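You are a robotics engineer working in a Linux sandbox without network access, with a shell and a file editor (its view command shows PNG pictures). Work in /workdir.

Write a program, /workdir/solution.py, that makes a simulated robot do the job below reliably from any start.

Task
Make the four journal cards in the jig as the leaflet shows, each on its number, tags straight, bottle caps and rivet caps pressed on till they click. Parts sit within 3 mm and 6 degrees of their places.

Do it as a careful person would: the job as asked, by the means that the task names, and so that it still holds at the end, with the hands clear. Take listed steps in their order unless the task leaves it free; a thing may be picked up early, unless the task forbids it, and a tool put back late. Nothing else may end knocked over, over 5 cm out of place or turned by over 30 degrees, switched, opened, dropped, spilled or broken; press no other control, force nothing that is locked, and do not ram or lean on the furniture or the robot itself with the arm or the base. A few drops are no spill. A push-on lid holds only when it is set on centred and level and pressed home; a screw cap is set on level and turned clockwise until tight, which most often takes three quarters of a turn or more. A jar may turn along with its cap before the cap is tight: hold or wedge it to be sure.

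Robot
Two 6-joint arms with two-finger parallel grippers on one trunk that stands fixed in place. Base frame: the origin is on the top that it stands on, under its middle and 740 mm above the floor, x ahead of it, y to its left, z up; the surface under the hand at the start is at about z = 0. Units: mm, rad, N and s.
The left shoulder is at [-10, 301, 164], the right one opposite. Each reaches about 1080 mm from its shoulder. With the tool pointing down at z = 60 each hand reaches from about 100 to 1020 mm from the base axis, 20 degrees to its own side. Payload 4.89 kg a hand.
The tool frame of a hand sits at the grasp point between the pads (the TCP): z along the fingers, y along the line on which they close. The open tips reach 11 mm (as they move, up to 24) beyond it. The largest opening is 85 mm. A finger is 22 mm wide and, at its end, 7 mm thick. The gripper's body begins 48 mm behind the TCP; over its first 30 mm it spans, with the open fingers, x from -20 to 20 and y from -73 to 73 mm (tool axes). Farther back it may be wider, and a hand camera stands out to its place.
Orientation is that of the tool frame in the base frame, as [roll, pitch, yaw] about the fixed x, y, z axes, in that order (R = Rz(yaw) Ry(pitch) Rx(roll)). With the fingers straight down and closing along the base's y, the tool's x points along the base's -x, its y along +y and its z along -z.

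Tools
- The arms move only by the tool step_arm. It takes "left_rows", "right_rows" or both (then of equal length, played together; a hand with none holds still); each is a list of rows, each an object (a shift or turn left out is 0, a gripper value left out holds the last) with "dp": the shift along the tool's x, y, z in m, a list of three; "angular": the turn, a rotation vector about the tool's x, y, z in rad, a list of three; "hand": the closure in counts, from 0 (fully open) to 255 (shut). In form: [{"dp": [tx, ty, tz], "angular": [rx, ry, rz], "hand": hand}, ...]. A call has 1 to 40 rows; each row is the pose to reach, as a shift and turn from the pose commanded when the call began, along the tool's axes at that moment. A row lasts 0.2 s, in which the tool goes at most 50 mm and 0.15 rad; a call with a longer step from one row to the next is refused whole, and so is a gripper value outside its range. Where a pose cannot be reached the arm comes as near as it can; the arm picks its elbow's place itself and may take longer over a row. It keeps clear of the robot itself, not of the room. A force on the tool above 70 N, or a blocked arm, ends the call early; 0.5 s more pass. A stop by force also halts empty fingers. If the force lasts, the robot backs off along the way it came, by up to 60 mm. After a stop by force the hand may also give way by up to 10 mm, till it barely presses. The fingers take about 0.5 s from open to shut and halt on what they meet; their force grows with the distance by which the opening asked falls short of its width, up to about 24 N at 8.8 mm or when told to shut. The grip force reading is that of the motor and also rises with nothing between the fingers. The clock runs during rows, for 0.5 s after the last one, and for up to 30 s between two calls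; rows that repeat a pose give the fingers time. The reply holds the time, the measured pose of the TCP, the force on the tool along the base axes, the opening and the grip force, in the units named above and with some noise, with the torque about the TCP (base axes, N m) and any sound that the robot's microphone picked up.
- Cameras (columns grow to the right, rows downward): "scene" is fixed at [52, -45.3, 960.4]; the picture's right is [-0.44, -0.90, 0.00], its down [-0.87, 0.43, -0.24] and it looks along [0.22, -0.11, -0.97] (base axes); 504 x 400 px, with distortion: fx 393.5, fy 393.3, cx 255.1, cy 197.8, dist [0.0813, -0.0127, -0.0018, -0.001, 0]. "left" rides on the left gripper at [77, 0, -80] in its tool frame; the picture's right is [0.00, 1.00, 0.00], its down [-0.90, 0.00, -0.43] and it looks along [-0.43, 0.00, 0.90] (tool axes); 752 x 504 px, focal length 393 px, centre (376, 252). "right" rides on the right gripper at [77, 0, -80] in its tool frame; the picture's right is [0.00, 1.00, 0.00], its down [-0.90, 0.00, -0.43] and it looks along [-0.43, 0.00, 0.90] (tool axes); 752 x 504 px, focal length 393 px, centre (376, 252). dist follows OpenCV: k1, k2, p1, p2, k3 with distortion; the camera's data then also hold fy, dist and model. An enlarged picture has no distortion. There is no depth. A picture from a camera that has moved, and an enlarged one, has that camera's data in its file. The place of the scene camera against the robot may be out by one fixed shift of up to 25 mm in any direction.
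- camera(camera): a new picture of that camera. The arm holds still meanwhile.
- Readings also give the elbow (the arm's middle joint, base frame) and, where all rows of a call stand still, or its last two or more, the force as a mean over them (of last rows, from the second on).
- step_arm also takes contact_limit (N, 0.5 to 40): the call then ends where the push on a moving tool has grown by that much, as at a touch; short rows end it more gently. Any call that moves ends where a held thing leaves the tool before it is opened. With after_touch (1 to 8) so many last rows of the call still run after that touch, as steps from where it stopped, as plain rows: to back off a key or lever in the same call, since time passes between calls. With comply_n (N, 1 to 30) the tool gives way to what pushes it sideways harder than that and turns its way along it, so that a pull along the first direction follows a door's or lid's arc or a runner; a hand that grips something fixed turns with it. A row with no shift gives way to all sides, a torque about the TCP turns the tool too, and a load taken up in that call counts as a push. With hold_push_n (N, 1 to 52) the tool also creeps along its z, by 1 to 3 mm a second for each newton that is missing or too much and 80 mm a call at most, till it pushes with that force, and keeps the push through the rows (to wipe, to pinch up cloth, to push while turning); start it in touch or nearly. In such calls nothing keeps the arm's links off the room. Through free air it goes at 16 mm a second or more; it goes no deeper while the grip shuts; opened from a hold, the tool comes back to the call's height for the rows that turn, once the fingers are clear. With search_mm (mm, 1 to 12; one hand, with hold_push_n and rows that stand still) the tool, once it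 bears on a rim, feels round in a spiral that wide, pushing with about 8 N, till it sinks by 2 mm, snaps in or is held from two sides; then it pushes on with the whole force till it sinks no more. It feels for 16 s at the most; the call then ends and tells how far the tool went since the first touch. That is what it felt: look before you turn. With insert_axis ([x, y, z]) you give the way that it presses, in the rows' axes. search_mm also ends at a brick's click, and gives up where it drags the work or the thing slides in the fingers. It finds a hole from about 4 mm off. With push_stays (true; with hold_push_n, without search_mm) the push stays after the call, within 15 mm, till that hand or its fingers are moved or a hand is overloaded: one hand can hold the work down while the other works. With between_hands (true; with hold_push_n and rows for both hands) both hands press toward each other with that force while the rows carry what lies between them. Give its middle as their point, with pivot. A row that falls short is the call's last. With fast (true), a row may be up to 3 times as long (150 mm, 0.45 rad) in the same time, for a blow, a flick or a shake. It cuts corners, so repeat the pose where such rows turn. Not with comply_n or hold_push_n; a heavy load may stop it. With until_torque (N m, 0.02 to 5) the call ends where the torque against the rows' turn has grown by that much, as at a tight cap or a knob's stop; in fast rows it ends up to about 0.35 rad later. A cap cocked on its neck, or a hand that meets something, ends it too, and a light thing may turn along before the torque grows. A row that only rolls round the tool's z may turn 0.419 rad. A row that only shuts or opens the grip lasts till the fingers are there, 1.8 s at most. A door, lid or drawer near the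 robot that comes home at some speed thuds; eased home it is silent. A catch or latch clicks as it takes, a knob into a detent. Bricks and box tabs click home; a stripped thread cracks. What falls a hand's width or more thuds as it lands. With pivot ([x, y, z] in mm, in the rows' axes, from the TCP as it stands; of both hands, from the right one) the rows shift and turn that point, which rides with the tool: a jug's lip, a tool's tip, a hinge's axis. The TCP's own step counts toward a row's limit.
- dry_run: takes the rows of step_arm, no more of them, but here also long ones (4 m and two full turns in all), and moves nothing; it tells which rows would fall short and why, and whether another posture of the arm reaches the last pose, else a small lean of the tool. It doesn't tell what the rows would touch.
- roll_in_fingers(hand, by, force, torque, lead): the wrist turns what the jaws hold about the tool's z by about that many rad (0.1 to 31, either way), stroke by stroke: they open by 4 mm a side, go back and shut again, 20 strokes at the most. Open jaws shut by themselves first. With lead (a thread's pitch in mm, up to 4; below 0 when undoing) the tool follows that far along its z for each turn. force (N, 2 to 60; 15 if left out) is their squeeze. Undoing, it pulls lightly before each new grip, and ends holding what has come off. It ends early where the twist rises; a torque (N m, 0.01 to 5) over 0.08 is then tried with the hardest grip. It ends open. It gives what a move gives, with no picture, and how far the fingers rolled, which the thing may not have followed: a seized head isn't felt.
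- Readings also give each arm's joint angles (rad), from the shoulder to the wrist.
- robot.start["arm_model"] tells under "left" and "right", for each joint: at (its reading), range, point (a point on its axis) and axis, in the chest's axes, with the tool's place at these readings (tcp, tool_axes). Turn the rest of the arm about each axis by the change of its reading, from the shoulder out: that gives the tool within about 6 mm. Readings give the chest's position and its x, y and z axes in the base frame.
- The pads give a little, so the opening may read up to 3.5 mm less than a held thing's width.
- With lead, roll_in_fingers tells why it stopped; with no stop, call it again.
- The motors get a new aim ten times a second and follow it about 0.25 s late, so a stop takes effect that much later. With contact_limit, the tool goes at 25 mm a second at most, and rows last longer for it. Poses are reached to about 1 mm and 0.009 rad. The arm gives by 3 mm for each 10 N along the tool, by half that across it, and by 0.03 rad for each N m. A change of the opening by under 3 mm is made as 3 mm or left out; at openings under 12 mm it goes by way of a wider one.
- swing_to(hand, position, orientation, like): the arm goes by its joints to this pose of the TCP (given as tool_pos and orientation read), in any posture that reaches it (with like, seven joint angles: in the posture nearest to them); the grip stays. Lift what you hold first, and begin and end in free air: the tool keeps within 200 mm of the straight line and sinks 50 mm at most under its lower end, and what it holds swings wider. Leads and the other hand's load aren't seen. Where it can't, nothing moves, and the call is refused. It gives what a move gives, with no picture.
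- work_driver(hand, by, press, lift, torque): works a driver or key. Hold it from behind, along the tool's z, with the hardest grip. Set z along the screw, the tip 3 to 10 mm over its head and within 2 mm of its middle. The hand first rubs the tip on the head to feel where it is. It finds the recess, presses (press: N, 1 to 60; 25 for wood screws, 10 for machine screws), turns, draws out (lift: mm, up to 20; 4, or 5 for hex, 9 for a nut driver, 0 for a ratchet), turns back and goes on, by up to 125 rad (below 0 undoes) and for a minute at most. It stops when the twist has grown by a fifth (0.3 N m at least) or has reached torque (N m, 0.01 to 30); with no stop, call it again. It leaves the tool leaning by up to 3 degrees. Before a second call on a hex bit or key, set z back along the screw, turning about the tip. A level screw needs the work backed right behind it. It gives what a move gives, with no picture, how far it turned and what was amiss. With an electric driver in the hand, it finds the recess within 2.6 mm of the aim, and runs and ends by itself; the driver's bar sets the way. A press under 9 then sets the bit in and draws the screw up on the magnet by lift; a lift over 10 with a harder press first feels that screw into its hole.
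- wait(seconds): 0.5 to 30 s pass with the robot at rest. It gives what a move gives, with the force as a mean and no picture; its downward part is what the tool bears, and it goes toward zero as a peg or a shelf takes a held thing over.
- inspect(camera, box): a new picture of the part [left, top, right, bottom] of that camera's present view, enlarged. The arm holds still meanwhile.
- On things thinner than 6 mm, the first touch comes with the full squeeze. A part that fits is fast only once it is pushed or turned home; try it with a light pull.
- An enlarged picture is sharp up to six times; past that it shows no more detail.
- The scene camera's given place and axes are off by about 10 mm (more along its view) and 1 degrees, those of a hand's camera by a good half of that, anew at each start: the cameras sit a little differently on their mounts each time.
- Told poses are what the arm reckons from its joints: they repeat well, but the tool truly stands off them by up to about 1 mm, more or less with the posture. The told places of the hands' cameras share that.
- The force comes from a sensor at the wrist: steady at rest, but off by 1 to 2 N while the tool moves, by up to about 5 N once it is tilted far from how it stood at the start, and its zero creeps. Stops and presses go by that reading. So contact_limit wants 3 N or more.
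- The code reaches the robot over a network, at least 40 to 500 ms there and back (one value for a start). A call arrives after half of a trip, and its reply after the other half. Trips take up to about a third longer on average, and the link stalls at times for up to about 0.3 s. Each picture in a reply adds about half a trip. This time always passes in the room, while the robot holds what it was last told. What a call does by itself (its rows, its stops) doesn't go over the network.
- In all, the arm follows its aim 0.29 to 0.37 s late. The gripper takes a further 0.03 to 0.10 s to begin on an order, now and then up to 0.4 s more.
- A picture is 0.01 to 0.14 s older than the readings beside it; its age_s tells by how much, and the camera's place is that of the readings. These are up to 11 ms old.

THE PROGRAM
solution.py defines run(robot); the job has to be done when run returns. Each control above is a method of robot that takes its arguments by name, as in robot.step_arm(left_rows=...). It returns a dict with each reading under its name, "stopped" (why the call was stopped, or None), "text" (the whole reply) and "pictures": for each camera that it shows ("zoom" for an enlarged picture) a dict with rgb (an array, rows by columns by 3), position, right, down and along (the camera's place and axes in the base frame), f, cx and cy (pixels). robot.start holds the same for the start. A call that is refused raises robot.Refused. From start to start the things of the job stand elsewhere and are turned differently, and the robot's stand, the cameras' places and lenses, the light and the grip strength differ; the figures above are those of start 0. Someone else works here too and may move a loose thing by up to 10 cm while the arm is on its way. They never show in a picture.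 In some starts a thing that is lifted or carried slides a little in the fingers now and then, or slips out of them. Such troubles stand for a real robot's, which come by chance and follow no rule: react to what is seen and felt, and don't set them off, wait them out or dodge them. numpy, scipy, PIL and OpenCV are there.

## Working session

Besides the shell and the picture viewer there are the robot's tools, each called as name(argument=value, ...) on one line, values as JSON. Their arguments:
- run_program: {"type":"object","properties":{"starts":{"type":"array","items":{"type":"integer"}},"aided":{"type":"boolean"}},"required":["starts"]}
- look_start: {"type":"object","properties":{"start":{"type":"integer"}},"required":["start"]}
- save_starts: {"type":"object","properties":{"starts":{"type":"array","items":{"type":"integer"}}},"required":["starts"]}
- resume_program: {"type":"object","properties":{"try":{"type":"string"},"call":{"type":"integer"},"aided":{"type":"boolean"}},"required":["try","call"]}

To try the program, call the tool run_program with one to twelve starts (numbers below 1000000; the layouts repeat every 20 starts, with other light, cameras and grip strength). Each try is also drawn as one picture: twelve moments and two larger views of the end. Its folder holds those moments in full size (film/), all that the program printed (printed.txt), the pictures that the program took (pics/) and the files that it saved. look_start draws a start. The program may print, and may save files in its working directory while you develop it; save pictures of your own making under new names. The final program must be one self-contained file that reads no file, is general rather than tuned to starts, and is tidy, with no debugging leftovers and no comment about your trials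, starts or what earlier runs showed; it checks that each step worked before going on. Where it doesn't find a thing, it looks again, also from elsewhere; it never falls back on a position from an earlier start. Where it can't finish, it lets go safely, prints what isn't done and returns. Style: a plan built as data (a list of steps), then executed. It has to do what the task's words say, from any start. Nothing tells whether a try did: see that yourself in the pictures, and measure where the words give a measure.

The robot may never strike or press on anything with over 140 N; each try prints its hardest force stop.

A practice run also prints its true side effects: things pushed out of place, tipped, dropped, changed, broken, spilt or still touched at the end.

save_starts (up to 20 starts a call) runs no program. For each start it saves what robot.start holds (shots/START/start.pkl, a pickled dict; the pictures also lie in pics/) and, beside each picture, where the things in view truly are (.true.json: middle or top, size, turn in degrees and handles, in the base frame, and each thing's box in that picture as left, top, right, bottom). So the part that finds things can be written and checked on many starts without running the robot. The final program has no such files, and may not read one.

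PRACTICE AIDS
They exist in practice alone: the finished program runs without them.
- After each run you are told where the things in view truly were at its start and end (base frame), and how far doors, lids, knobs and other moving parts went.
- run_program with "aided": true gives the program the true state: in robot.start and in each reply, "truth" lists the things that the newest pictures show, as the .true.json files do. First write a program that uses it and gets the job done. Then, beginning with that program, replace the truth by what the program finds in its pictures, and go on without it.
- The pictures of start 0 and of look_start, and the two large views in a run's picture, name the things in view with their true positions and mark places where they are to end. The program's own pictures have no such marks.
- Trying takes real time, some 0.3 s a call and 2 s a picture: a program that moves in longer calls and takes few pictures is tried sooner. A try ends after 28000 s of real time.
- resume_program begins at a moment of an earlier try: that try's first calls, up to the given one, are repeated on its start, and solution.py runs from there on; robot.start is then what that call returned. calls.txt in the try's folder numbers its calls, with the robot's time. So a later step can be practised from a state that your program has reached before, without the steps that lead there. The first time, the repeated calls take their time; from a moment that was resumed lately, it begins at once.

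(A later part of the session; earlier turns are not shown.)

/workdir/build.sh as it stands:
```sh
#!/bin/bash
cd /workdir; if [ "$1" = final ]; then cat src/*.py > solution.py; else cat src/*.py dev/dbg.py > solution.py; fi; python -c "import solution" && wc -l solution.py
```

```bash
cd /workdir && ./build.sh && cat dev/t_l.py && cat dev/t_plan.py && cat dev/off.py && (time python dev/t_l.py 028_start2 "e rivet" 2>&1 | cut -c1-260 | tail -30)
```

```text
1990 solution.py
exec(open('/workdir/dev/off.py').read())
import re
run = sys.argv[1]
lines = [l for l in open(f'/workdir/runs/{run}/log.txt') if 'locate' in l and (len(sys.argv) < 3 or sys.argv[2] in l)]
cell = loadcell(int(run.split('start')[1]), f'/workdir/runs/{run}/survey.pkl')
for l in lines:
    idx = eval(re.search(r'shots (\[.*?\])', l).group(1)); was = np.array(re.search(r'was \[(.*?)\]', l).group(1).split(), float)
    kind = next(k for n, k in KINDS.items() if n in l.split('[')[1])
    st, hands, shots = loadstate(run, idx)
    part = Thing(kind, Pose(was)); part.pose = Pose(at_height(was, 0)) if was[2] < 11 and kind is RIVET else part.pose
    cell.loose = [part]
    old = fit; rs = []
    def spy(*a): r = old(*a); rs.append(round(float(r), 2)); return r
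    fit = spy; t = time.time(); ok = cell.locate(part, [shots[i] for i in idx]); fit = old
    print(idx, ok, part.pose.p, part.pose.R[:, 2], sorted(rs)[::-1][:3], len(rs), f'{time.time()-t:.1f}s', '| before', l[l.index('locate')+7:][:75])
exec(open('/workdir/dev/off.py').read())
if __name__ == '__main__':
    for k in map(int, sys.argv[1].split(',')) if len(sys.argv) > 1 else range(20):
        cell = loadcell(k); fixcell(cell, k); f = Fitter(cell); t0 = time.time()
        out = []
        for step in PLAN[:20]:
            part = f.find(step); seat = f.seat(step)
            for _ in range(5):
                t1 = time.time()
                try: g = f.planner.choose(part, seat)
                except Trouble as e: out.append(f'   {step} {part.pose.p[:2].round()} FAIL {time.time()-t1:.1f}s'); break
                if g.cost > 8 or not g.goal or _: out.append(f"   {step} {part.pose.p[:2].round()} {show(g, part)} {time.time()-t1:.1f}s")
                if g.goal: break
                if g.haul is not None: part.pose = part.pose.shifted(g.haul); continue
                g.hand.load, g.hand.hold = part, g.hold
                tool = f.planner.landing(g.hand, seat); g.hand.load = None
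                P = tool @ g.hold.tool.inverse(); lv = P @ part.kind.stance(g.hold.after).inverse()
                if g.hold.after == np.pi/2: lv = Pose.flat(*lv.p, np.arctan2(P.R[1,2], P.R[0,2]))
                else: lv = Pose.flat(*lv.p, lv.yaw)
                if part.kind is RIVET: lv.p[2] = 0
                part.pose = lv @ part.kind.stance(g.hold.after if g.hold.after > 1 else 0)
            cell.loose.remove(part); part.pose = seat; cell.placed[step.kind, step.number] = part
            if HANDLING[step.kind].loose:
                h, t = f.planner.presser(part, seat)
                if t.tilt < np.pi - 0.01: out.append(f'   {step} press lean {180-t.tilt/DEG:.0f}')
        print(k, round(time.time()-t0, 1), flush=True); print('\n'.join(out)) if out else None
import glob, json, pickle, sys, time
exec(''.join(open(f).read() for f in sorted(glob.glob('/workdir/src/*.py'))))
np.set_printoptions(precision=2, suppress=True, linewidth=200)
class FakeRobot:
    def __init__(s, k=0): s.start = pickle.load(open(f'/workdir/shots/{k%40}/start.pkl', 'rb'))
def loadshot(name, gap=85, hand=None, correction=None):
    name = name.replace('.png', '')
    j = json.load(open(name+'.json')); j['rgb'] = cv2.imread(name+'.png')[..., ::-1]
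    hand = hand or Hand(FakeRobot(), 'left'); hand.gap = gap
    if correction is not None: hand.correction = correction
    s = Shot(j, hand, []); s.blockers = hand.blockers(s.told @ CAMERA_MOUNT.inverse()); return s
def canvas(shot, k=1, gamma=1.0):
    im = (255*(shot.rgb[..., ::-1]/255)**gamma).astype(np.uint8)
    return cv2.resize(im, None, fx=k, fy=k, interpolation=cv2.INTER_CUBIC)
def dots(im, shot, P, col=(0, 255, 0), k=1, r=1):
    for u, v in (shot.project(np.reshape(P, (-1, 3)))+.5)*k-.5: cv2.circle(im, (int(round(u)), int(round(v))), r, col, -1)
def draw(im, shot, thing, col=(0, 255, 0), k=1, r=0):
    P = thing.pose @ shot.outline(thing.kind, thing.pose)[:, :3]; ok = shot.shows(P)
    dots(im, shot, P[ok], col, k, r); dots(im, shot, P[~ok], (0, 0, 255), k, r)
def sheet(ims, cols, out='/workdir/tmp/a.png', w=None):
    if w: ims = [cv2.resize(i, (w, w*i.shape[0]//i.shape[1]), interpolation=cv2.INTER_AREA) for i in ims]
    while len(ims) % cols: ims.append(ims[0]*0)
    cv2.imwrite(out, np.vstack([np.hstack(ims[i:i+cols]) for i in range(0, len(ims), cols)]))
CAL0 = nudge(np.array([-0.61, -1.56, -8.94, 0.00336, 0.00439, 0.00723]))
def loadstate(run, only=None):
    st = pickle.load(open(f'/workdir/runs/{run}/state.pkl', 'rb'))
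    hands = {s: Hand(FakeRobot(int(run.split('start')[1])), s) for s in ('left', 'right')}
    for s, h in hands.items(): h.correction = Pose(*st['cal'][s][:2]); h.white = st['cal'][s][2]; h.gap = 85
    shots = []
    files = sorted(glob.glob(f'/workdir/runs/{run}/pics/*_zoom.png'), key=lambda f: int(f.split('/')[-1].split('_')[0]))
    st['files'] = files
    for k, d in enumerate(st['shots']):
        if only is not None and k not in only: shots.append(None); continue
        if d['rgb'] is None: d['rgb'] = cv2.imread(files[k])[..., ::-1]
        p, R = d['told']; h = hands[d['side']]; h.gap = d.get('gap', 85)
        s = Shot(dict(rgb=d['rgb'], position=p, right=R[:, 0], down=R[:, 1], along=R[:, 2], f=d['f'], cx=d['middle'][0]+.5, cy=d['middle'][1]+.5), h, [])
        s.blockers = h.blockers(s.told @ CAMERA_MOUNT.inverse()); shots.append(s)
    return st, hands, shots
def drawsolid(im, s, so, col=(255, 0, 255), k=1):
    p, R, size, _ = so; P = Pose(p, R); h = np.array(size, float)/2
    if max(size) > 1000: return
    c = loop([(h[0], h[1]), (-h[0], h[1]), (-h[0], -h[1]), (h[0], -h[1])], size[2], 4)[:, :3]
    dots(im, s, P @ c, col, k, 0)
KINDS = {k.name: k for k in (CARD, TAG, DAISY, CAP, RIVET, POCKET)}
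def loadcell(k, path=None):
    st = pickle.load(open(path or f"/workdir/runs/{'019' if k < 12 else '020'}_start{k}/survey.pkl", 'rb'))
    cell = Cell(FakeRobot(k))
    solids = [Solid(Pose(p, R), size, r) for p, R, size, r in st['solids']]
    cell.tall, cell.low, cell.tiles = solids[:st['ntall']], solids[st['ntall']:], st['tiles']
    if path is None: cell.tall = (list(MAST) if isinstance(MAST, (list, tuple)) else [MAST]) + cell.tall[1:]
    if path is None: cell.tall[-1].pose.p[1] += 80
    for n, p, R, label in st['things']:
        t = Thing(KINDS[n], Pose(p, R), label)
        if n == 'rivet cap' and path is None: t.pose.p[2] = max(s.pose.p[2]+s.size[2] for s in cell.low if s.size[0] > 100 and (np.abs(s.pose.inverse() @ p)[:2] < np.array(s.size[:2])/2).all())
        if n == 'pocket': cell.pockets[label] = t
        else: cell.loose.append(t)
    for h in cell.hands:
        h.aligned = True; h.aim = h.pose = h.home; h.angles = h.arm.joints(h.home)
    return cell
def show(g, part):
    if g.hand is None: return None
    t = part.pose @ g.hold.tool
    return f"{g.cost:.1f} {g.hand.side} lean {180-t.tilt/DEG:.0f} cam {'up' if t.R[2,0]>0 else 'down'} yaw {t.yaw/DEG:.0f} grip {purchase(HANDLING[part.kind], g.hold.tool) if part.kind is RIVET else 0:.1f} depth {-tips_below(t, HANDLING[part.kind].width, part.pose.p[2]):.1f} {'direct' if g.goal else 'HAUL %s' % g.haul if g.haul is not None else 'RELAY %d>%d' % (g.hold.before/DEG, g.hold.after/DEG)}"
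def fixcell(cell, k):
    l = cell.tall[len(MAST)+1]; l.size = (l.size[0], 424, l.size[2])
    cell.tall[len(MAST)].pose.p[1] -= WALL_GAP
    b = cell.tall[len(MAST)+2]; b.pose.p[0] = 726 + b.size[0]/2
    for p in cell.loose:
        if HANDLING[p.kind].stand: cell.stands.append((p.kind, p.pose))
    for kk, x, y in ((4,273,-435),(13,287,-638),(15,225,-402),(17,244,-420),(19,249,-427)):
        cell.loose = [p for p in cell.loose if not (kk == k and p.kind is RIVET and np.hypot(p.pose.p[0]-x, p.pose.p[1]-y) < 5)]
    if k == 15: cell.loose.append(Thing(RIVET, Pose.flat(612,-435,0)))
    for p in cell.loose:
        if k == 7 and np.hypot(p.pose.p[0]-445, p.pose.p[1]+522) < 5: p.pose.p[1] = -525
        for kk, x, y in ((2,431,-503),(19,511,-418)):
            if kk == k and np.hypot(p.pose.p[0]-x, p.pose.p[1]-y) < 5: p.pose = p.pose @ RIVET.stance(np.pi)
[115, 116] True [ 472.72 -248.49    0.  ] [-0.  0.  1.] [0.93, 0.93, 0.73] 28 0.6s | before True rivet cap [ 472.72 -248.49    0.  ] yaw 0.4 tilt 0.0 was [ 473.13 -247
[117, 118] True [ 472.57 -248.47    0.  ] [0. 0. 1.] [0.93, 0.93, 0.84] 28 0.6s | before True rivet cap [ 472.57 -248.47    0.  ] yaw 0.4 tilt 0.0 was [ 472.72 -248
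[122, 123] True [ 162.5  -344.05    0.  ] [0. 0. 1.] [0.93, 0.93, 0.51] 28 0.6s | before True rivet cap [ 162.5  -344.05    0.  ] yaw -0.4 tilt 0.0 was [ 163.86 -34
[124, 125] True [ 161.75 -343.89    0.  ] [0. 0. 1.] [0.95, 0.95, 0.78] 28 0.6s | before True rivet cap [ 161.75 -343.89    0.  ] yaw -0.4 tilt 0.0 was [ 162.5  -34
[129, 130] True [ 431.15 -503.97   10.  ] [ 0.  0. -1.] [0.85, 0.84, 0.61] 28 0.6s | before True rivet cap [ 431.15 -503.97   10.  ] yaw 0.4 tilt 180.0 was [ 430.31 -5
[131, 132] True [ 431.25 -503.57   10.  ] [ 0. -0. -1.] [0.92, 0.92, 0.77] 28 0.6s | before True rivet cap [ 431.25 -503.57   10.  ] yaw 0.4 tilt 180.0 was [ 431.15 -5
[133, 134] True [193.36 -31.68   6.5 ] [0.15 0.99 0.  ] [0.93, 0.91, 0.62] 28 0.6s | before True rivet cap [192.57 -31.74   5.19] yaw 77.7 tilt 90.0 was [188.7  -30.43
[135, 136] True [192.89 -31.24   6.5 ] [0.16 0.99 0.  ] [0.95, 0.95, 0.95] 28 0.7s | before True rivet cap [192.89 -31.24   6.5 ] yaw 90.8 tilt 90.0 was [192.57 -31.74
[137, 138] False [223.22 -31.05   0.  ] [0. 0. 1.] [0.66, 0.6, 0.6] 244 4.0s | before False rivet cap [223.22 -31.05   6.5 ] yaw 90.8 tilt 90.0 was [223.22 -31.0
[140, 141] True [198.05 -33.15   6.5 ] [-0.06  1.    0.  ] [0.96, 0.96, 0.69] 28 0.6s | before True rivet cap [198.03 -33.15   6.5 ] yaw 97.7 tilt 90.0 was [197.44 -29.31
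[142, 143] True [197.55 -32.08   6.5 ] [-0.05  1.    0.  ] [0.97, 0.97, 0.97] 28 0.7s | before True rivet cap [197.4  -28.53  10.  ] yaw -87.0 tilt 180.0 was [198.03 -33.
[144, 145] True [197.68 -33.13   6.5 ] [-0.04  1.   -0.  ] [0.95, 0.95, 0.95] 28 0.7s | before True rivet cap [197.69 -33.13   6.5 ] yaw -81.4 tilt 90.0 was [197.4  -28.5
[146, 147] True [197.62 -31.86   6.5 ] [-0.05  1.    0.  ] [0.95, 0.95, 0.95] 28 0.7s | before True rivet cap [197.32 -24.73   6.5 ] yaw 85.0 tilt 90.0 was [197.69 -33.13
[148, 149] True [197.81 -33.16   6.5 ] [-0.04  1.   -0.  ] [0.94, 0.94, 0.94] 28 0.7s | before True rivet cap [197.83 -33.16   6.5 ] yaw -93.4 tilt 90.0 was [197.32 -24.7
[150, 151] True [197.48 -32.19   6.5 ] [-0.04  1.    0.  ] [0.97, 0.97, 0.97] 28 0.7s | before True rivet cap [197.48 -32.2    6.5 ] yaw 84.8 tilt 90.0 was [197.83 -33.16
[152, 153] True [189.52 -28.61  -0.  ] [ 0. -0.  1.] [0.96, 0.96, 0.66] 28 0.6s | before True rivet cap [189.52 -28.61  -0.  ] yaw 89.9 tilt 0.0 was [190.14 -27.16 
[154, 155] True [189.57 -28.61  -0.  ] [ 0. -0.  1.] [0.95, 0.95, 0.65] 28 0.6s | before True rivet cap [189.57 -28.61  -0.  ] yaw 89.9 tilt 0.0 was [189.52 -28.61 
[169, 170] True [ 593.63 -401.2     0.  ] [-0. -0.  1.] [0.91, 0.91, 0.62] 28 0.6s | before True rivet cap [ 593.63 -401.19    0.  ] yaw -0.3 tilt 0.0 was [ 593.5  -40
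[171, 172] True [ 591.69 -401.36    0.  ] [-0. -0.  1.] [0.91, 0.91, 0.74] 28 0.6s | before True rivet cap [ 591.69 -401.36    0.  ] yaw -0.3 tilt 0.0 was [ 593.63 -40
[173, 174] False [ 532.23 -401.48    0.  ] [0. 0. 1.] [0.43, 0.33, 0.32] 213 3.4s | before False rivet cap [ 532.23 -401.48    0.  ] yaw -0.3 tilt 0.0 was [ 532.23 -4
[176, 177] True [ 574.27 -401.05   -0.  ] [-0. -0.  1.] [0.86, 0.86, 0.54] 28 0.6s | before True rivet cap [ 574.27 -401.05   -0.  ] yaw 3.2 tilt 0.0 was [ 571.73 -399
[178, 179] True [ 574.79 -400.97    0.  ] [-0.  0.  1.] [0.92, 0.92, 0.76] 28 0.6s | before True rivet cap [ 574.79 -400.97    0.  ] yaw 3.2 tilt 0.0 was [ 574.27 -401
[180, 181] False [ 518.32 -380.41    0.  ] [0. 0. 1.] [0.45, 0.41, 0.41] 246 4.0s | before False rivet cap [ 518.32 -380.41    0.  ] yaw 3.2 tilt 0.0 was [ 518.32 -38
[183, 184] True [ 561.29 -395.72   -0.  ] [-0. -0.  1.] [0.78, 0.78, 0.48] 28 0.6s | before True rivet cap [ 561.29 -395.72   -0.  ] yaw -0.7 tilt 0.0 was [ 558.87 -39
[185, 186] True [ 561.77 -396.     -0.  ] [0. 0. 1.] [0.93, 0.93, 0.6] 28 0.7s | before True rivet cap [ 561.77 -396.     -0.  ] yaw -0.7 tilt 0.0 was [ 561.29 -39
[187, 188] True [188.74  45.67  -0.  ] [-0. -0.  1.] [0.91, 0.91, 0.54] 28 0.6s | before True rivet cap [188.74  45.67  -0.  ] yaw 70.3 tilt 0.0 was [189.49  43.96 
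[189, 190] True [189.08  45.64  -0.  ] [-0.  0.  1.] [0.93, 0.93, 0.55] 28 0.6s | before True rivet cap [189.08  45.64  -0.  ] yaw 70.3 tilt 0.0 was [188.74  45.67 
real	0m29.546s
user	0m29.509s
sys	0m0.216s
```

```bash
cd /workdir && (time python dev/t_l.py 029_start3 "card 9" 2>&1 | cut -c1-260 | tail -30); cat dev/x_head.py dev/x3.py; cat xb.sh; cat dev/tr.sh dev/f.sh dev/ed.py
```

```text
[41, 42] True [197.34  22.65  17.  ] [-0.  0.  1.] [0.89, 0.89] 2 0.2s | before True card 9 [197.34  22.65  17.  ] yaw -87.3 tilt 0.0 was [197.47  22.34  1
[44, 45] True [ 237.36 -124.44   13.05] [-0.47  0.06  0.88] [0.93, 0.87, 0.72] 33 3.8s | before False card 9 [ 232.22 -123.61   22.  ] yaw -97.5 tilt 0.0 was [ 232.22 -123

np.set_printoptions(precision=2, suppress=True, linewidth=200)
def setup(robot, side, start=0):
    print(list(robot.start))
    class R:
        Refused = robot.Refused
        start = {**robot.start, 'pictures': {side: robot.camera(camera=side)['pictures'][side]}}
        def step_arm(s, **k):
            r = robot.step_arm(**k); s.last = r
            print('   ', r[f'{side}_tool_pos'], 'F', r[f'{side}_force'], 'gap', r[f'{side}_finger_gap'], r.get('heard', ''), (r['stopped'] or '')[:60]); return r
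        def inspect(s, **k):
            r = robot.inspect(**k); s.last = r; return r
    rb = R(); rb.start.update({k: v for k, v in robot.wait(seconds=0.5).items() if k != 'pictures'}); return Hand(rb, side), rb
def truth(hand, name, p):
    hand.shoot(corners(np.array(p, float), 25))
    for t in hand.robot.last.get('truth', []):
        if name in t['name'] and np.linalg.norm(np.array(t['centre']) - p) < 30: print('TRUE', t['name'], t['centre'], t['yaw'], t.get('tilt'), t['foot_top_z'])

import pickle
def run(robot):
    hand, rb = setup(robot, 'left')
    rng = np.random.default_rng(0); out = []
    for k in range(260):
        a = rng.uniform(-0.7, 1.2); u = turn(a) @ [1., 0, 0]
        R = pointing(a + np.pi + rng.uniform(-.5, .5), rng.uniform(0.2, 1)) @ spun(np.pi * (hand.aim.R[2, 0] > 0)).R
        if abs(rotvec(hand.aim.R.T @ R)[2]) > 2: R = R @ turn(np.pi)
        z = rng.uniform(15, 75); c = np.array([60., -420, z])
        A, T = Pose(c + 185 * u, R), Pose(c + 70 * u, R)
        if hand.clearance([A], 21, Obstacles(MAST, (np.array([[9e3, 0, 0]]), 1))).min() < 10: continue
        steps = [hand.aim.inverse() @ P for P in (hand.aim.shifted([50, 0, 0]), A, T)]
        r = robot.dry_run(left_rows=[dict(dp=(s.p/1000).tolist(), angular=rotvec(s.R).tolist()) for s in steps])
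        out.append(('left', A.p, A.R, T.p, T.R, r['text']))
    pickle.dump(out, open('dry.pkl', 'wb'))
#!/bin/bash
cd /workdir; cat src/*.py dev/x_head.py dev/$1.py > solution.py; python -c "import solution"
#!/bin/bash
# tr.sh RUN [before] [after] [max]
grep -v "pinched" /workdir/runs/$1/log.txt | sed 's/  */ /g; s/TRUE [a-z ]*/T/; s/rivet cap/rivet/; s/shares/sh/' | grep -B${2:-4} -A${3:-2} "TROUBLE" | cut -c1-200 | head -${4:-60}
f () 
{ 
    grep -v "pinched" runs/$1/log.txt | sed 's/  */ /g; s/TRUE [a-z ]*/T/; s/rivet cap/rivet/; s/shares/sh/' | awk -v a=$2 -v b=$3 '{n=substr($1,2)+0} n>=a && n<=b' | cut -c1-${4:-175}
}
def sub(path, old, new):
    path='/workdir/'+path; s=open(path).read(); assert old in s, (path, old); open(path,'w').write(s.replace(old,new,1))
def between(path, a, b, new):
    path='/workdir/'+path; s=open(path).read(); i=s.index(a); j=s.index(b,i) if b else len(s); open(path,'w').write(s[:i]+new+s[j:])
real	0m4.890s
user	0m5.023s
sys	0m0.062s
```

```bash
cd /workdir && (time timeout 550 python dev/t_plan.py 15,4 2>&1 | cut -c1-200 | tail -40) & (cd /workdir; timeout 550 python dev/t_plan.py 19,3 2>&1 | cut -c1-200 | tail -40); wait
```

```text
19 37.8
   rivet cap on card 5 [ 511. -418.] 52.8 left lean 53 cam up yaw -10 grip 3.1 depth -10.0 RELAY 180>90 4.5s
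   rivet cap on card 5 [ 470. -100.] 16.0 right lean 37 cam up yaw 100 grip 3.2 depth -6.5 RELAY 90>22 5.2s
   rivet cap on card 5 [170. -15.] -0.8 right lean 0 cam down yaw -80 grip 6.5 depth -0.0 direct 0.2s
   rivet cap on card 3 [ 479. -478.] 9.3 left lean 24 cam down yaw 110 grip 3.9 depth -0.0 direct 0.6s
   rivet cap on card 9 [ 599. -400.] 4.2 left lean 38 cam down yaw 102 grip -1.7 depth 13.4 HAUL [-84.57 -30.78   0.  ] 13.7s
   rivet cap on card 9 [ 515. -431.] 7.6 left lean 18 cam down yaw 140 grip 3.6 depth -0.0 direct 0.6s
3 18.7
   rivet cap on card 3 [ 113. -262.] 5.5 right lean 37 cam up yaw -120 grip 3.5 depth -0.0 RELAY 0>0 6.6s
   rivet cap on card 3 [470. 125.] -1.1 right lean 0 cam down yaw -140 grip 6.5 depth -0.0 direct 0.1s
   rivet cap on card 9 [ 183. -460.] 11.2 left lean 24 cam down yaw 10 grip 3.9 depth 0.0 direct 5.1s
15 32.4
   rivet cap on card 5 [ 535. -454.] 10.4 right lean 24 cam up yaw -90 grip 3.9 depth -0.0 direct 0.7s
   rivet cap on card 3 [ 156. -473.] 11.1 right lean 54 cam down yaw 114 grip -0.8 depth 15.0 HAUL [15.   25.98  0.  ] 8.8s
   rivet cap on card 3 [ 171. -447.] 9.1 left lean 30 cam down yaw 10 grip 2.9 depth 0.0 RELAY 0>0 5.6s
   rivet cap on card 3 [190. -25.] -0.9 right lean 0 cam down yaw -170 grip 6.5 depth -0.0 direct 0.1s
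   rivet cap on card 9 [ 612. -435.] 6.5 left lean 46 cam up yaw -98 grip -1.1 depth 14.4 HAUL [-112.76   41.04    0.  ] 8.5s
   rivet cap on card 9 [ 499. -394.] 3.8 left lean 6 cam down yaw 140 grip 4.3 depth -0.0 direct 0.8s
4 26.5
   bottle cap on card 9 [ 209. -412.] 8.1 left lean 12 cam down yaw -4 grip 0.0 depth -1.8 direct 0.2s
   rivet cap on card 3 [ 172. -490.] 14.6 left lean 48 cam down yaw -11 grip -2.2 depth 13.0 HAUL [ 56.38 -20.52   0.  ] 9.1s
   rivet cap on card 3 [ 228. -511.] 10.5 left lean 18 cam down yaw 70 grip 2.9 depth 0.0 direct 0.7s
   rivet cap on card 9 [ 527. -442.] 8.2 left lean 30 cam down yaw 170 grip 3.9 depth -0.0 RELAY 0>0 7.5s
   rivet cap on card 9 [ 470. -226.] -0.5 right lean 0 cam down yaw -150 grip 6.5 depth -0.0 direct 0.5s
real	0m59.749s
user	0m58.264s
sys	0m1.477s
```

run_program(starts=[15], aided=true)

```text
start 15: the program ran to its end; ended at 1580 s after 795 calls; force stops 0; side effects: none; picture: runs/032_start15/film.png
truly, at the start (base frame, mm): number eight card middle [350.0, 156.0, 23.0], turned -91.0 degrees; yellow daisy middle [301.0, -323.0, 19.0], turned -92.0 degrees; wish tag middle [418.0, 144.0, 19.0], turned -91.0 degrees; number five card middle [264.0, 157.0, 23.0], turned -91.0 degrees; white daisy middle [437.0, -329.0, 19.0], turned -92.0 degrees; wish tag middle [416.0, 54.0, 19.0], turned -91.0 degrees; number three card middle [348.0, 44.0, 23.0], turned -91.0 degrees; orange daisy middle [233.0, -321.0, 19.0], turned -92.0 degrees; wish tag middle [468.0, 143.0, 19.0], turned -91.0 degrees; number nine card middle [262.0, 45.0, 23.0], turned -91.0 degrees; pink daisy middle [369.0, -326.0, 19.0], turned -92.0 degrees; wish tag middle [466.0, 53.0, 19.0], turned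 -91.0 degrees; navy bottle cap middle [231.0, -387.0, 19.0], turned -92.0 degrees; brass rivet cap middle [612.0, -435.0, 5.0], turned 159.0 degrees; navy bottle cap middle [299.0, -389.0, 19.0], turned -92.0 degrees; brass rivet cap middle [226.0, -210.0, 5.0], turned 42.0 degrees
truly, at the end (base frame, mm): number eight card middle [381.0, -104.0, 26.0], turned -90.0 degrees; yellow daisy middle [381.0, -84.0, 25.0], turned -90.0 degrees; wish tag middle [274.0, -128.0, 25.0], turned -89.0 degrees; number five card middle [381.0, -214.0, 26.0], turned -90.0 degrees; white daisy middle [382.0, -194.0, 25.0], turned -90.0 degrees; wish tag middle [366.0, -127.0, 25.0], turned -91.0 degrees; number three card middle [289.0, -105.0, 26.0], turned -90.0 degrees; orange daisy middle [289.0, -84.0, 25.0], turned -60.0 degrees; wish tag middle [273.0, -237.0, 25.0], turned -90.0 degrees; number nine card middle [289.0, -215.0, 26.0], turned -90.0 degrees; pink daisy middle [289.0, -194.0, 25.0], turned -90.0 degrees; wish tag middle [366.0, -237.0, 25.0], turned -90.0 degrees; navy bottle cap middle [289.0, -195.0, 30.0], turned -86.0 degrees; brass rivet cap middle [612.0, -435.0, 5.0], turned 159.0 degrees; navy bottle cap middle [289.0, -85.0, 30.0], turned -90.0 degrees; brass rivet cap middle [366.0, -225.0, 31.0], turned -52.0 degrees
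Not done: rivet cap on card 8 (the rivet cap is not where it was).
troubles 17 real 1403
```

```bash
cd /workdir && grep -n "==" runs/032_start15/log.txt | grep -i rivet; . dev/f.sh; f 032_start15 560 800 190 | grep -v "feel\|seated" | head -90
```

```text
157:[402 605s] == rivet cap on card 8 
266:[625 1230s] == FAILED rivet cap on card 8 the rivet cap is not where it was
267:[625 1230s] == rivet cap on card 5 
280:[660 1294s] == rivet cap on card 3 
304:[727 1462s] == rivet cap on card 9 
[563 1058s] locate True rivet [ 474.14 -228.93 6.5 ] yaw 57.9 tilt 90.0 was [ 467.94 -238.05 6.5 ] sh [0.98, 0.98, 0.98] 423 shots [165, 166] T[471.0, -233.0, 7.0] yaw -64.0 tilt 116
[563 1058s] choose left cost 16.4 lean 37 cam down yaw -120 depth -6.5 grounded RELAY 90>22 [ 474.14 -228.93 6.5 ] cpu 5.8
[567 1076s] locate True rivet [ 471.81 -233.02 6.24] yaw -18.8 tilt 64.7 was [ 474.14 -228.93 6.5 ] sh [0.97, 0.94, 0.94] 148 shots [167, 168] T[471.0, -233.0, 7.0] yaw -64.0 tilt 116
[567 1076s] !! TROUBLE Trouble the rivet looks different each time | gap 21.1 at [ 444.6 -277.8 81.5]
[567 1076s] choose left cost 14.1 lean 13 cam down yaw -135 depth -1.6 grounded RELAY 90>22 [ 471.81 -233.02 6.24] cpu 5.9
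[571 1089s] locate True rivet [ 473.54 -231.08 6.5 ] yaw -121.2 tilt 90.0 was [ 471.81 -233.02 6.24] sh [0.71, 0.67, 0.66] 56 shots [169, 170] T[471.0, -233.0, 7.0] yaw -64.0 tilt 116
[571 1089s] choose left cost 16.1 lean 37 cam down yaw -134 depth -6.5 grounded RELAY 90>22 [ 473.54 -231.08 6.5 ] cpu 5.7
[575 1100s] locate True rivet [ 468.01 -238.07 6.5 ] yaw -131.9 tilt 90.0 was [ 473.54 -231.08 6.5 ] sh [0.72, 0.71, 0.63] 56 shots [171, 172] T[471.0, -233.0, 7.0] yaw -64.0 tilt 116
[575 1100s] choose left cost 18.7 lean 37 cam up yaw -128 depth -6.5 grounded RELAY 90>22 [ 468.01 -238.07 6.5 ] cpu 6.5
[579 1113s] locate True rivet [ 470.02 -235.69 6.5 ] yaw -124.2 tilt 90.0 was [ 468.01 -238.07 6.5 ] sh [0.98, 0.98, 0.98] 424 shots [173, 174] T[471.0, -233.0, 7.0] yaw -64.0 tilt 116
[579 1113s] !! TROUBLE Trouble the rivet looks different each time | gap 21.1 at [ 502.4 -192.2 82.4]
[579 1113s] choose left cost 18.9 lean 37 cam up yaw -124 depth -6.5 grounded RELAY 90>22 [ 470.02 -235.69 6.5 ] cpu 6.9
[583 1131s] locate True rivet [ 468.92 -236.25 6.5 ] yaw -132.0 tilt 90.0 was [ 470.02 -235.69 6.5 ] sh [0.97, 0.97, 0.97] 424 shots [175, 176] T[471.0, -233.0, 7.0] yaw -64.0 tilt 116
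[583 1131s] choose left cost 18.9 lean 37 cam up yaw -130 depth -6.5 grounded RELAY 90>22 [ 468.92 -236.25 6.5 ] cpu 6.3
[587 1148s] locate True rivet [ 469.91 -235.05 6.5 ] yaw -120.1 tilt 90.0 was [ 468.92 -236.25 6.5 ] sh [0.98, 0.98, 0.81] 424 shots [177, 178] T[471.0, -233.0, 7.0] yaw -64.0 tilt 116
[592 1165s] landing [169.67 63.59 4.5 ] yaw 80.0 tilt 22.0
[603 1191s] locate True rivet [168.81 57.77 -0. ] yaw 79.7 tilt 0.0 was [169.52 63.46 5.87] sh [0.96, 0.96, 0.67] 28 shots [179, 180] T[168.0, 58.0, 5.0] yaw 37.0 tilt 0
[603 1191s] choose left cost -0.7 lean 0 cam down yaw 150 depth -0.0 grounded direct [168.81 57.77 -0. ] cpu 0.2
[607 1195s] locate True rivet [168.89 57.72 -0. ] yaw 79.7 tilt 0.0 was [168.81 57.77 -0. ] sh [0.93, 0.93, 0.63] 28 shots [181, 182] T[168.0, 58.0, 5.0] yaw 37.0 tilt 0
[614 1207s] !! TROUBLE Trouble the fingers did not close squarely on the rivet | gap 20.8 at [168.6 57.5 24.1]
[615 1209s] choose left cost -0.7 lean 0 cam down yaw -140 depth -0.0 grounded direct [168.89 57.72 -0. ] cpu 0.2
[619 1213s] locate False rivet [168.89 57.72 -0. ] yaw 79.7 tilt 0.0 was [168.89 57.72 -0. ] sh [0.34, 0.33, 0.32] 212 shots [183, 184] T[134.0, 126.0, 5.0] yaw 39.0 tilt 0
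[619 1213s] !! TROUBLE Trouble the rivet is not where it was | gap 20.8 at [168.8 57.5 82.2]
[621 1219s] search found rivet [139.88 102.29 22. ] yaw 2.2 tilt 0.0 T[134.0, 126.0, 5.0] yaw 39.0 tilt 0 shot 185
[625 1230s] locate False rivet [139.88 102.29 22. ] yaw 2.2 tilt 0.0 was [139.88 102.29 22. ] sh [0.53, 0.5, 0.48] 227 shots [186, 187] T[134.0, 126.0, 5.0] yaw 39.0 tilt 0
[625 1230s] !! TROUBLE Trouble the rivet is not where it was | gap 85.1 at [172.2 102.1 173.1]
[625 1230s] == FAILED rivet on card 8 the rivet cap is not where it was
[625 1230s] == rivet on card 5 
[627 1238s] search found rivet [136.11 126.8 2. ] yaw 0.6 tilt 0.0 T[134.0, 126.0, 5.0] yaw 39.0 tilt 0 shot 188
[631 1247s] locate True rivet [135.4 125.88 0. ] yaw 0.6 tilt 0.0 was [136.11 126.8 2. ] sh [0.97, 0.97, 0.7] 28 shots [189, 190] T[134.0, 126.0, 5.0] yaw 39.0 tilt 0
[631 1247s] choose right cost -0.0 lean 0 cam down yaw -119 depth -0.0 grounded direct [135.4 125.88 0. ] cpu 0.8
[637 1259s] locate True rivet [134.23 125.81 0. ] yaw 0.6 tilt 0.0 was [135.4 125.88 0. ] sh [0.95, 0.95, 0.7] 28 shots [191, 192] T[134.0, 126.0, 5.0] yaw 39.0 tilt 0
[651 1281s] base card 5 [ 381.56 -214.5 20. ] yaw -90.1 tilt 0.0 moved [0.01 0.06 0. ] share 0.85 shots [193, 194]
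[651 1281s] gauge d_tool [-0.71 1.18 -0. ] rot [ 0.01 -0.01 -3.22] sh [0.96] shot 194 carried [ 367.17 -224.97 57.2 ] yaw -86.6 tilt 0.1 T[367.0, -225.0, 63.0] yaw -49.0 tilt 2
[659 1292s] heard snap
[660 1294s] == rivet on card 3 
[666 1309s] locate True rivet [ 153.88 -479.22 -0. ] yaw 0.7 tilt 0.0 was [ 156.21 -473.67 4. ] sh [0.84, 0.84, 0.71] 28 shots [196, 197] T[366.0, -225.0, 31.0] yaw -52.0 tilt 0
[666 1309s] choose right cost 11.0 lean 55 cam down yaw 113 depth 15.2 HAUL [30. 51.96 0. ] [ 153.88 -479.22 -0. ] cpu 12.1
[672 1334s] locate True rivet [ 152.56 -478.92 -0. ] yaw 0.7 tilt 0.0 was [ 153.88 -479.22 -0. ] sh [0.86, 0.86, 0.69] 28 shots [198, 199] T[366.0, -225.0, 31.0] yaw -52.0 tilt 0
[677 1345s] dragged [30. 51.96 0. ] to [ 170.53 -447.26 -0. ]
[681 1356s] locate True rivet [ 168.88 -450.98 0. ] yaw 0.7 tilt 0.0 was [ 170.53 -447.26 -0. ] sh [0.93, 0.93, 0.66] 28 shots [200, 201] T[366.0, -225.0, 31.0] yaw -52.0 tilt 0
[681 1356s] choose left cost 11.6 lean 37 cam down yaw 11 depth -0.0 grounded RELAY 0>0 [ 168.88 -450.98 0. ] cpu 14.1
[688 1384s] locate True rivet [ 170.42 -451. 0. ] yaw 0.7 tilt 0.0 was [ 168.88 -450.98 0. ] sh [0.91, 0.91, 0.72] 28 shots [202, 203] T[366.0, -225.0, 31.0] yaw -52.0 tilt 0
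[694 1396s] landing [ 210. -115.46 0.15] yaw 110.0 tilt 0.0
[705 1428s] locate True rivet [ 211.69 -116.97 -0. ] yaw 110.1 tilt 0.0 was [ 210.12 -115.46 0.21] sh [0.95, 0.95, 0.6] 28 shots [204, 205] T[366.0, -225.0, 31.0] yaw -52.0 tilt 0
[705 1428s] choose left cost -0.8 lean 0 cam up yaw 0 depth -0.0 grounded direct [ 211.69 -116.97 -0. ] cpu 0.2
[709 1431s] locate True rivet [ 211.38 -116.66 -0. ] yaw 110.1 tilt 0.0 was [ 211.69 -116.97 -0. ] sh [0.96, 0.96, 0.68] 28 shots [206, 207] T[366.0, -225.0, 31.0] yaw -52.0 tilt 0
[718 1448s] base card 3 [ 289.95 -104.55 20. ] yaw -89.9 tilt 0.0 moved [ 0.58 -0.09 0. ] share 0.62 shots [208, 209]
[718 1448s] gauge d_tool [-1.8 0.44 -0. ] rot [ 0. 0. -1.44] sh [0.89] shot 209 carried [ 276.46 -115.55 57.2 ] yaw -88.4 tilt 0.3 T[366.0, -225.0, 31.0] yaw -52.0 tilt 0
[726 1460s] heard snap
[727 1462s] == rivet on card 9 
[731 1469s] locate True rivet [ 535.24 -457.71 -0. ] yaw 1.7 tilt 0.0 was [ 534.48 -454.8 4. ] sh [0.87, 0.87, 0.61] 28 shots [211, 212] T[612.0, -435.0, 5.0] yaw 159.0 tilt 0
[731 1469s] choose left cost 10.5 lean 24 cam up yaw -38 depth -0.0 grounded direct [ 535.24 -457.71 -0. ] cpu 2.0
[735 1476s] locate True rivet [ 535.4 -457.61 -0. ] yaw 1.7 tilt 0.0 was [ 535.24 -457.71 -0. ] sh [0.88, 0.88, 0.69] 28 shots [213, 214] T[612.0, -435.0, 5.0] yaw 159.0 tilt 0
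[748 1496s] base card 9 [ 289.76 -214.14 20. ] yaw -90.0 tilt 0.0 moved [0.29 0.07 0. ] share 0.98 shots [215, 216]
[748 1496s] gauge d_tool [-0.43 -0.33 -0.19] rot [-0.55 -0. 1.26] sh [0.92] shot 216 carried [ 261.11 -222.9 55.99] yaw 28.6 tilt 0.2 T[366.0, -225.0, 31.0] yaw -52.0 tilt 0
[757 1511s] heard snap
[758 1512s] == card 8 review
[762 1516s] locate True card 8 [ 382.33 -103.79 20. ] yaw -90.0 tilt 0.0 was [ 382.37 -103.59 20. ] sh [0.94, 0.94] 2 shots [218, 219] T[381.0, -104.0, 26.0] yaw -90.0 tilt 0
[762 1516s] == tag on card 8 review
[766 1525s] locate True tag [ 367.03 -126.56 23. ] yaw -90.6 tilt 0.0 was [ 367.14 -126.52 23. ] sh [0.94, 0.94] 2 shots [220, 221] T[366.0, -127.0, 25.0] yaw -91.0 tilt 0
[766 1525s] == card 5 review
[770 1530s] locate True card 5 [ 381.67 -213.85 20. ] yaw -90.3 tilt 0.0 was [ 381.56 -214.5 20. ] sh [0.86, 0.86] 2 shots [222, 223] T[381.0, -214.0, 26.0] yaw -90.0 tilt 0
[770 1530s] == tag on card 5 review
[774 1538s] locate True tag [ 367.42 -237.3 23. ] yaw -90.4 tilt 0.0 was [ 367.09 -237.86 23. ] sh [0.91, 0.86] 2 shots [224, 225] T[366.0, -237.0, 25.0] yaw -90.0 tilt 0
[774 1538s] == card 3 review
[778 1543s] locate True card 3 [ 289.62 -104.55 20. ] yaw -90.0 tilt 0.0 was [ 289.95 -104.55 20. ] sh [0.94, 0.94] 2 shots [226, 227] T[289.0, -105.0, 26.0] yaw -90.0 tilt 0
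[778 1543s] == tag on card 3 review
[782 1548s] locate True tag [ 275.23 -129.18 23. ] yaw -88.8 tilt 0.0 was [ 275.03 -128.1 23. ] sh [0.88, 0.88] 2 shots [228, 229] T[274.0, -128.0, 25.0] yaw -89.0 tilt 0
[782 1548s] == card 9 review
[786 1556s] locate True card 9 [ 289.6 -214.34 20. ] yaw -90.0 tilt 0.0 was [ 289.76 -214.14 20. ] sh [0.89, 0.89] 2 shots [230, 231] T[289.0, -215.0, 26.0] yaw -90.0 tilt 0
[786 1556s] == tag on card 9 review
[790 1565s] locate True tag [ 274.77 -237.51 23. ] yaw -90.0 tilt 0.0 was [ 274.29 -237.12 23. ] sh [0.91, 0.89] 2 shots [232, 233] T[273.0, -237.0, 25.0] yaw -90.0 tilt 0
[795 1580s] END number eight card [381.0, -104.0, 26.0] yaw -90.0 tilt 0 [20.0, 31.0]
[795 1580s] END yellow daisy [381.0, -84.0, 25.0] yaw -90.0 tilt 0 [23.0, 26.0]
[795 1580s] END wish tag [274.0, -128.0, 25.0] yaw -89.0 tilt 0 [23.0, 26.0]
[795 1580s] END number five card [381.0, -214.0, 26.0] yaw -90.0 tilt 0 [20.0, 31.0]
[795 1580s] END white daisy [382.0, -194.0, 25.0] yaw -90.0 tilt 0 [23.0, 26.0]
[795 1580s] END wish tag [366.0, -127.0, 25.0] yaw -91.0 tilt 0 [23.0, 26.0]
[795 1580s] END number three card [289.0, -105.0, 26.0] yaw -90.0 tilt 0 [20.0, 31.0]
[795 1580s] END orange daisy [289.0, -84.0, 25.0] yaw -60.0 tilt 0 [23.0, 26.0]
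[795 1580s] END wish tag [273.0, -237.0, 25.0] yaw -90.0 tilt 0 [23.0, 26.0]
[795 1580s] END number nine card [289.0, -215.0, 26.0] yaw -90.0 tilt 0 [20.0, 31.0]
[795 1580s] END pink daisy [289.0, -194.0, 25.0] yaw -90.0 tilt 0 [23.0, 26.0]
[795 1580s] END wish tag [366.0, -237.0, 25.0] yaw -90.0 tilt 0 [23.0, 26.0]
[795 1580s] END navy bottle cap [289.0, -195.0, 30.0] yaw -86.0 tilt 0 [26.0, 34.0]
[795 1580s] END navy bottle cap [289.0, -85.0, 30.0] yaw -90.0 tilt 0 [26.0, 34.0]
[795 1580s] END brass rivet [366.0, -225.0, 31.0] yaw -52.0 tilt 0 [26.0, 36.0]
```

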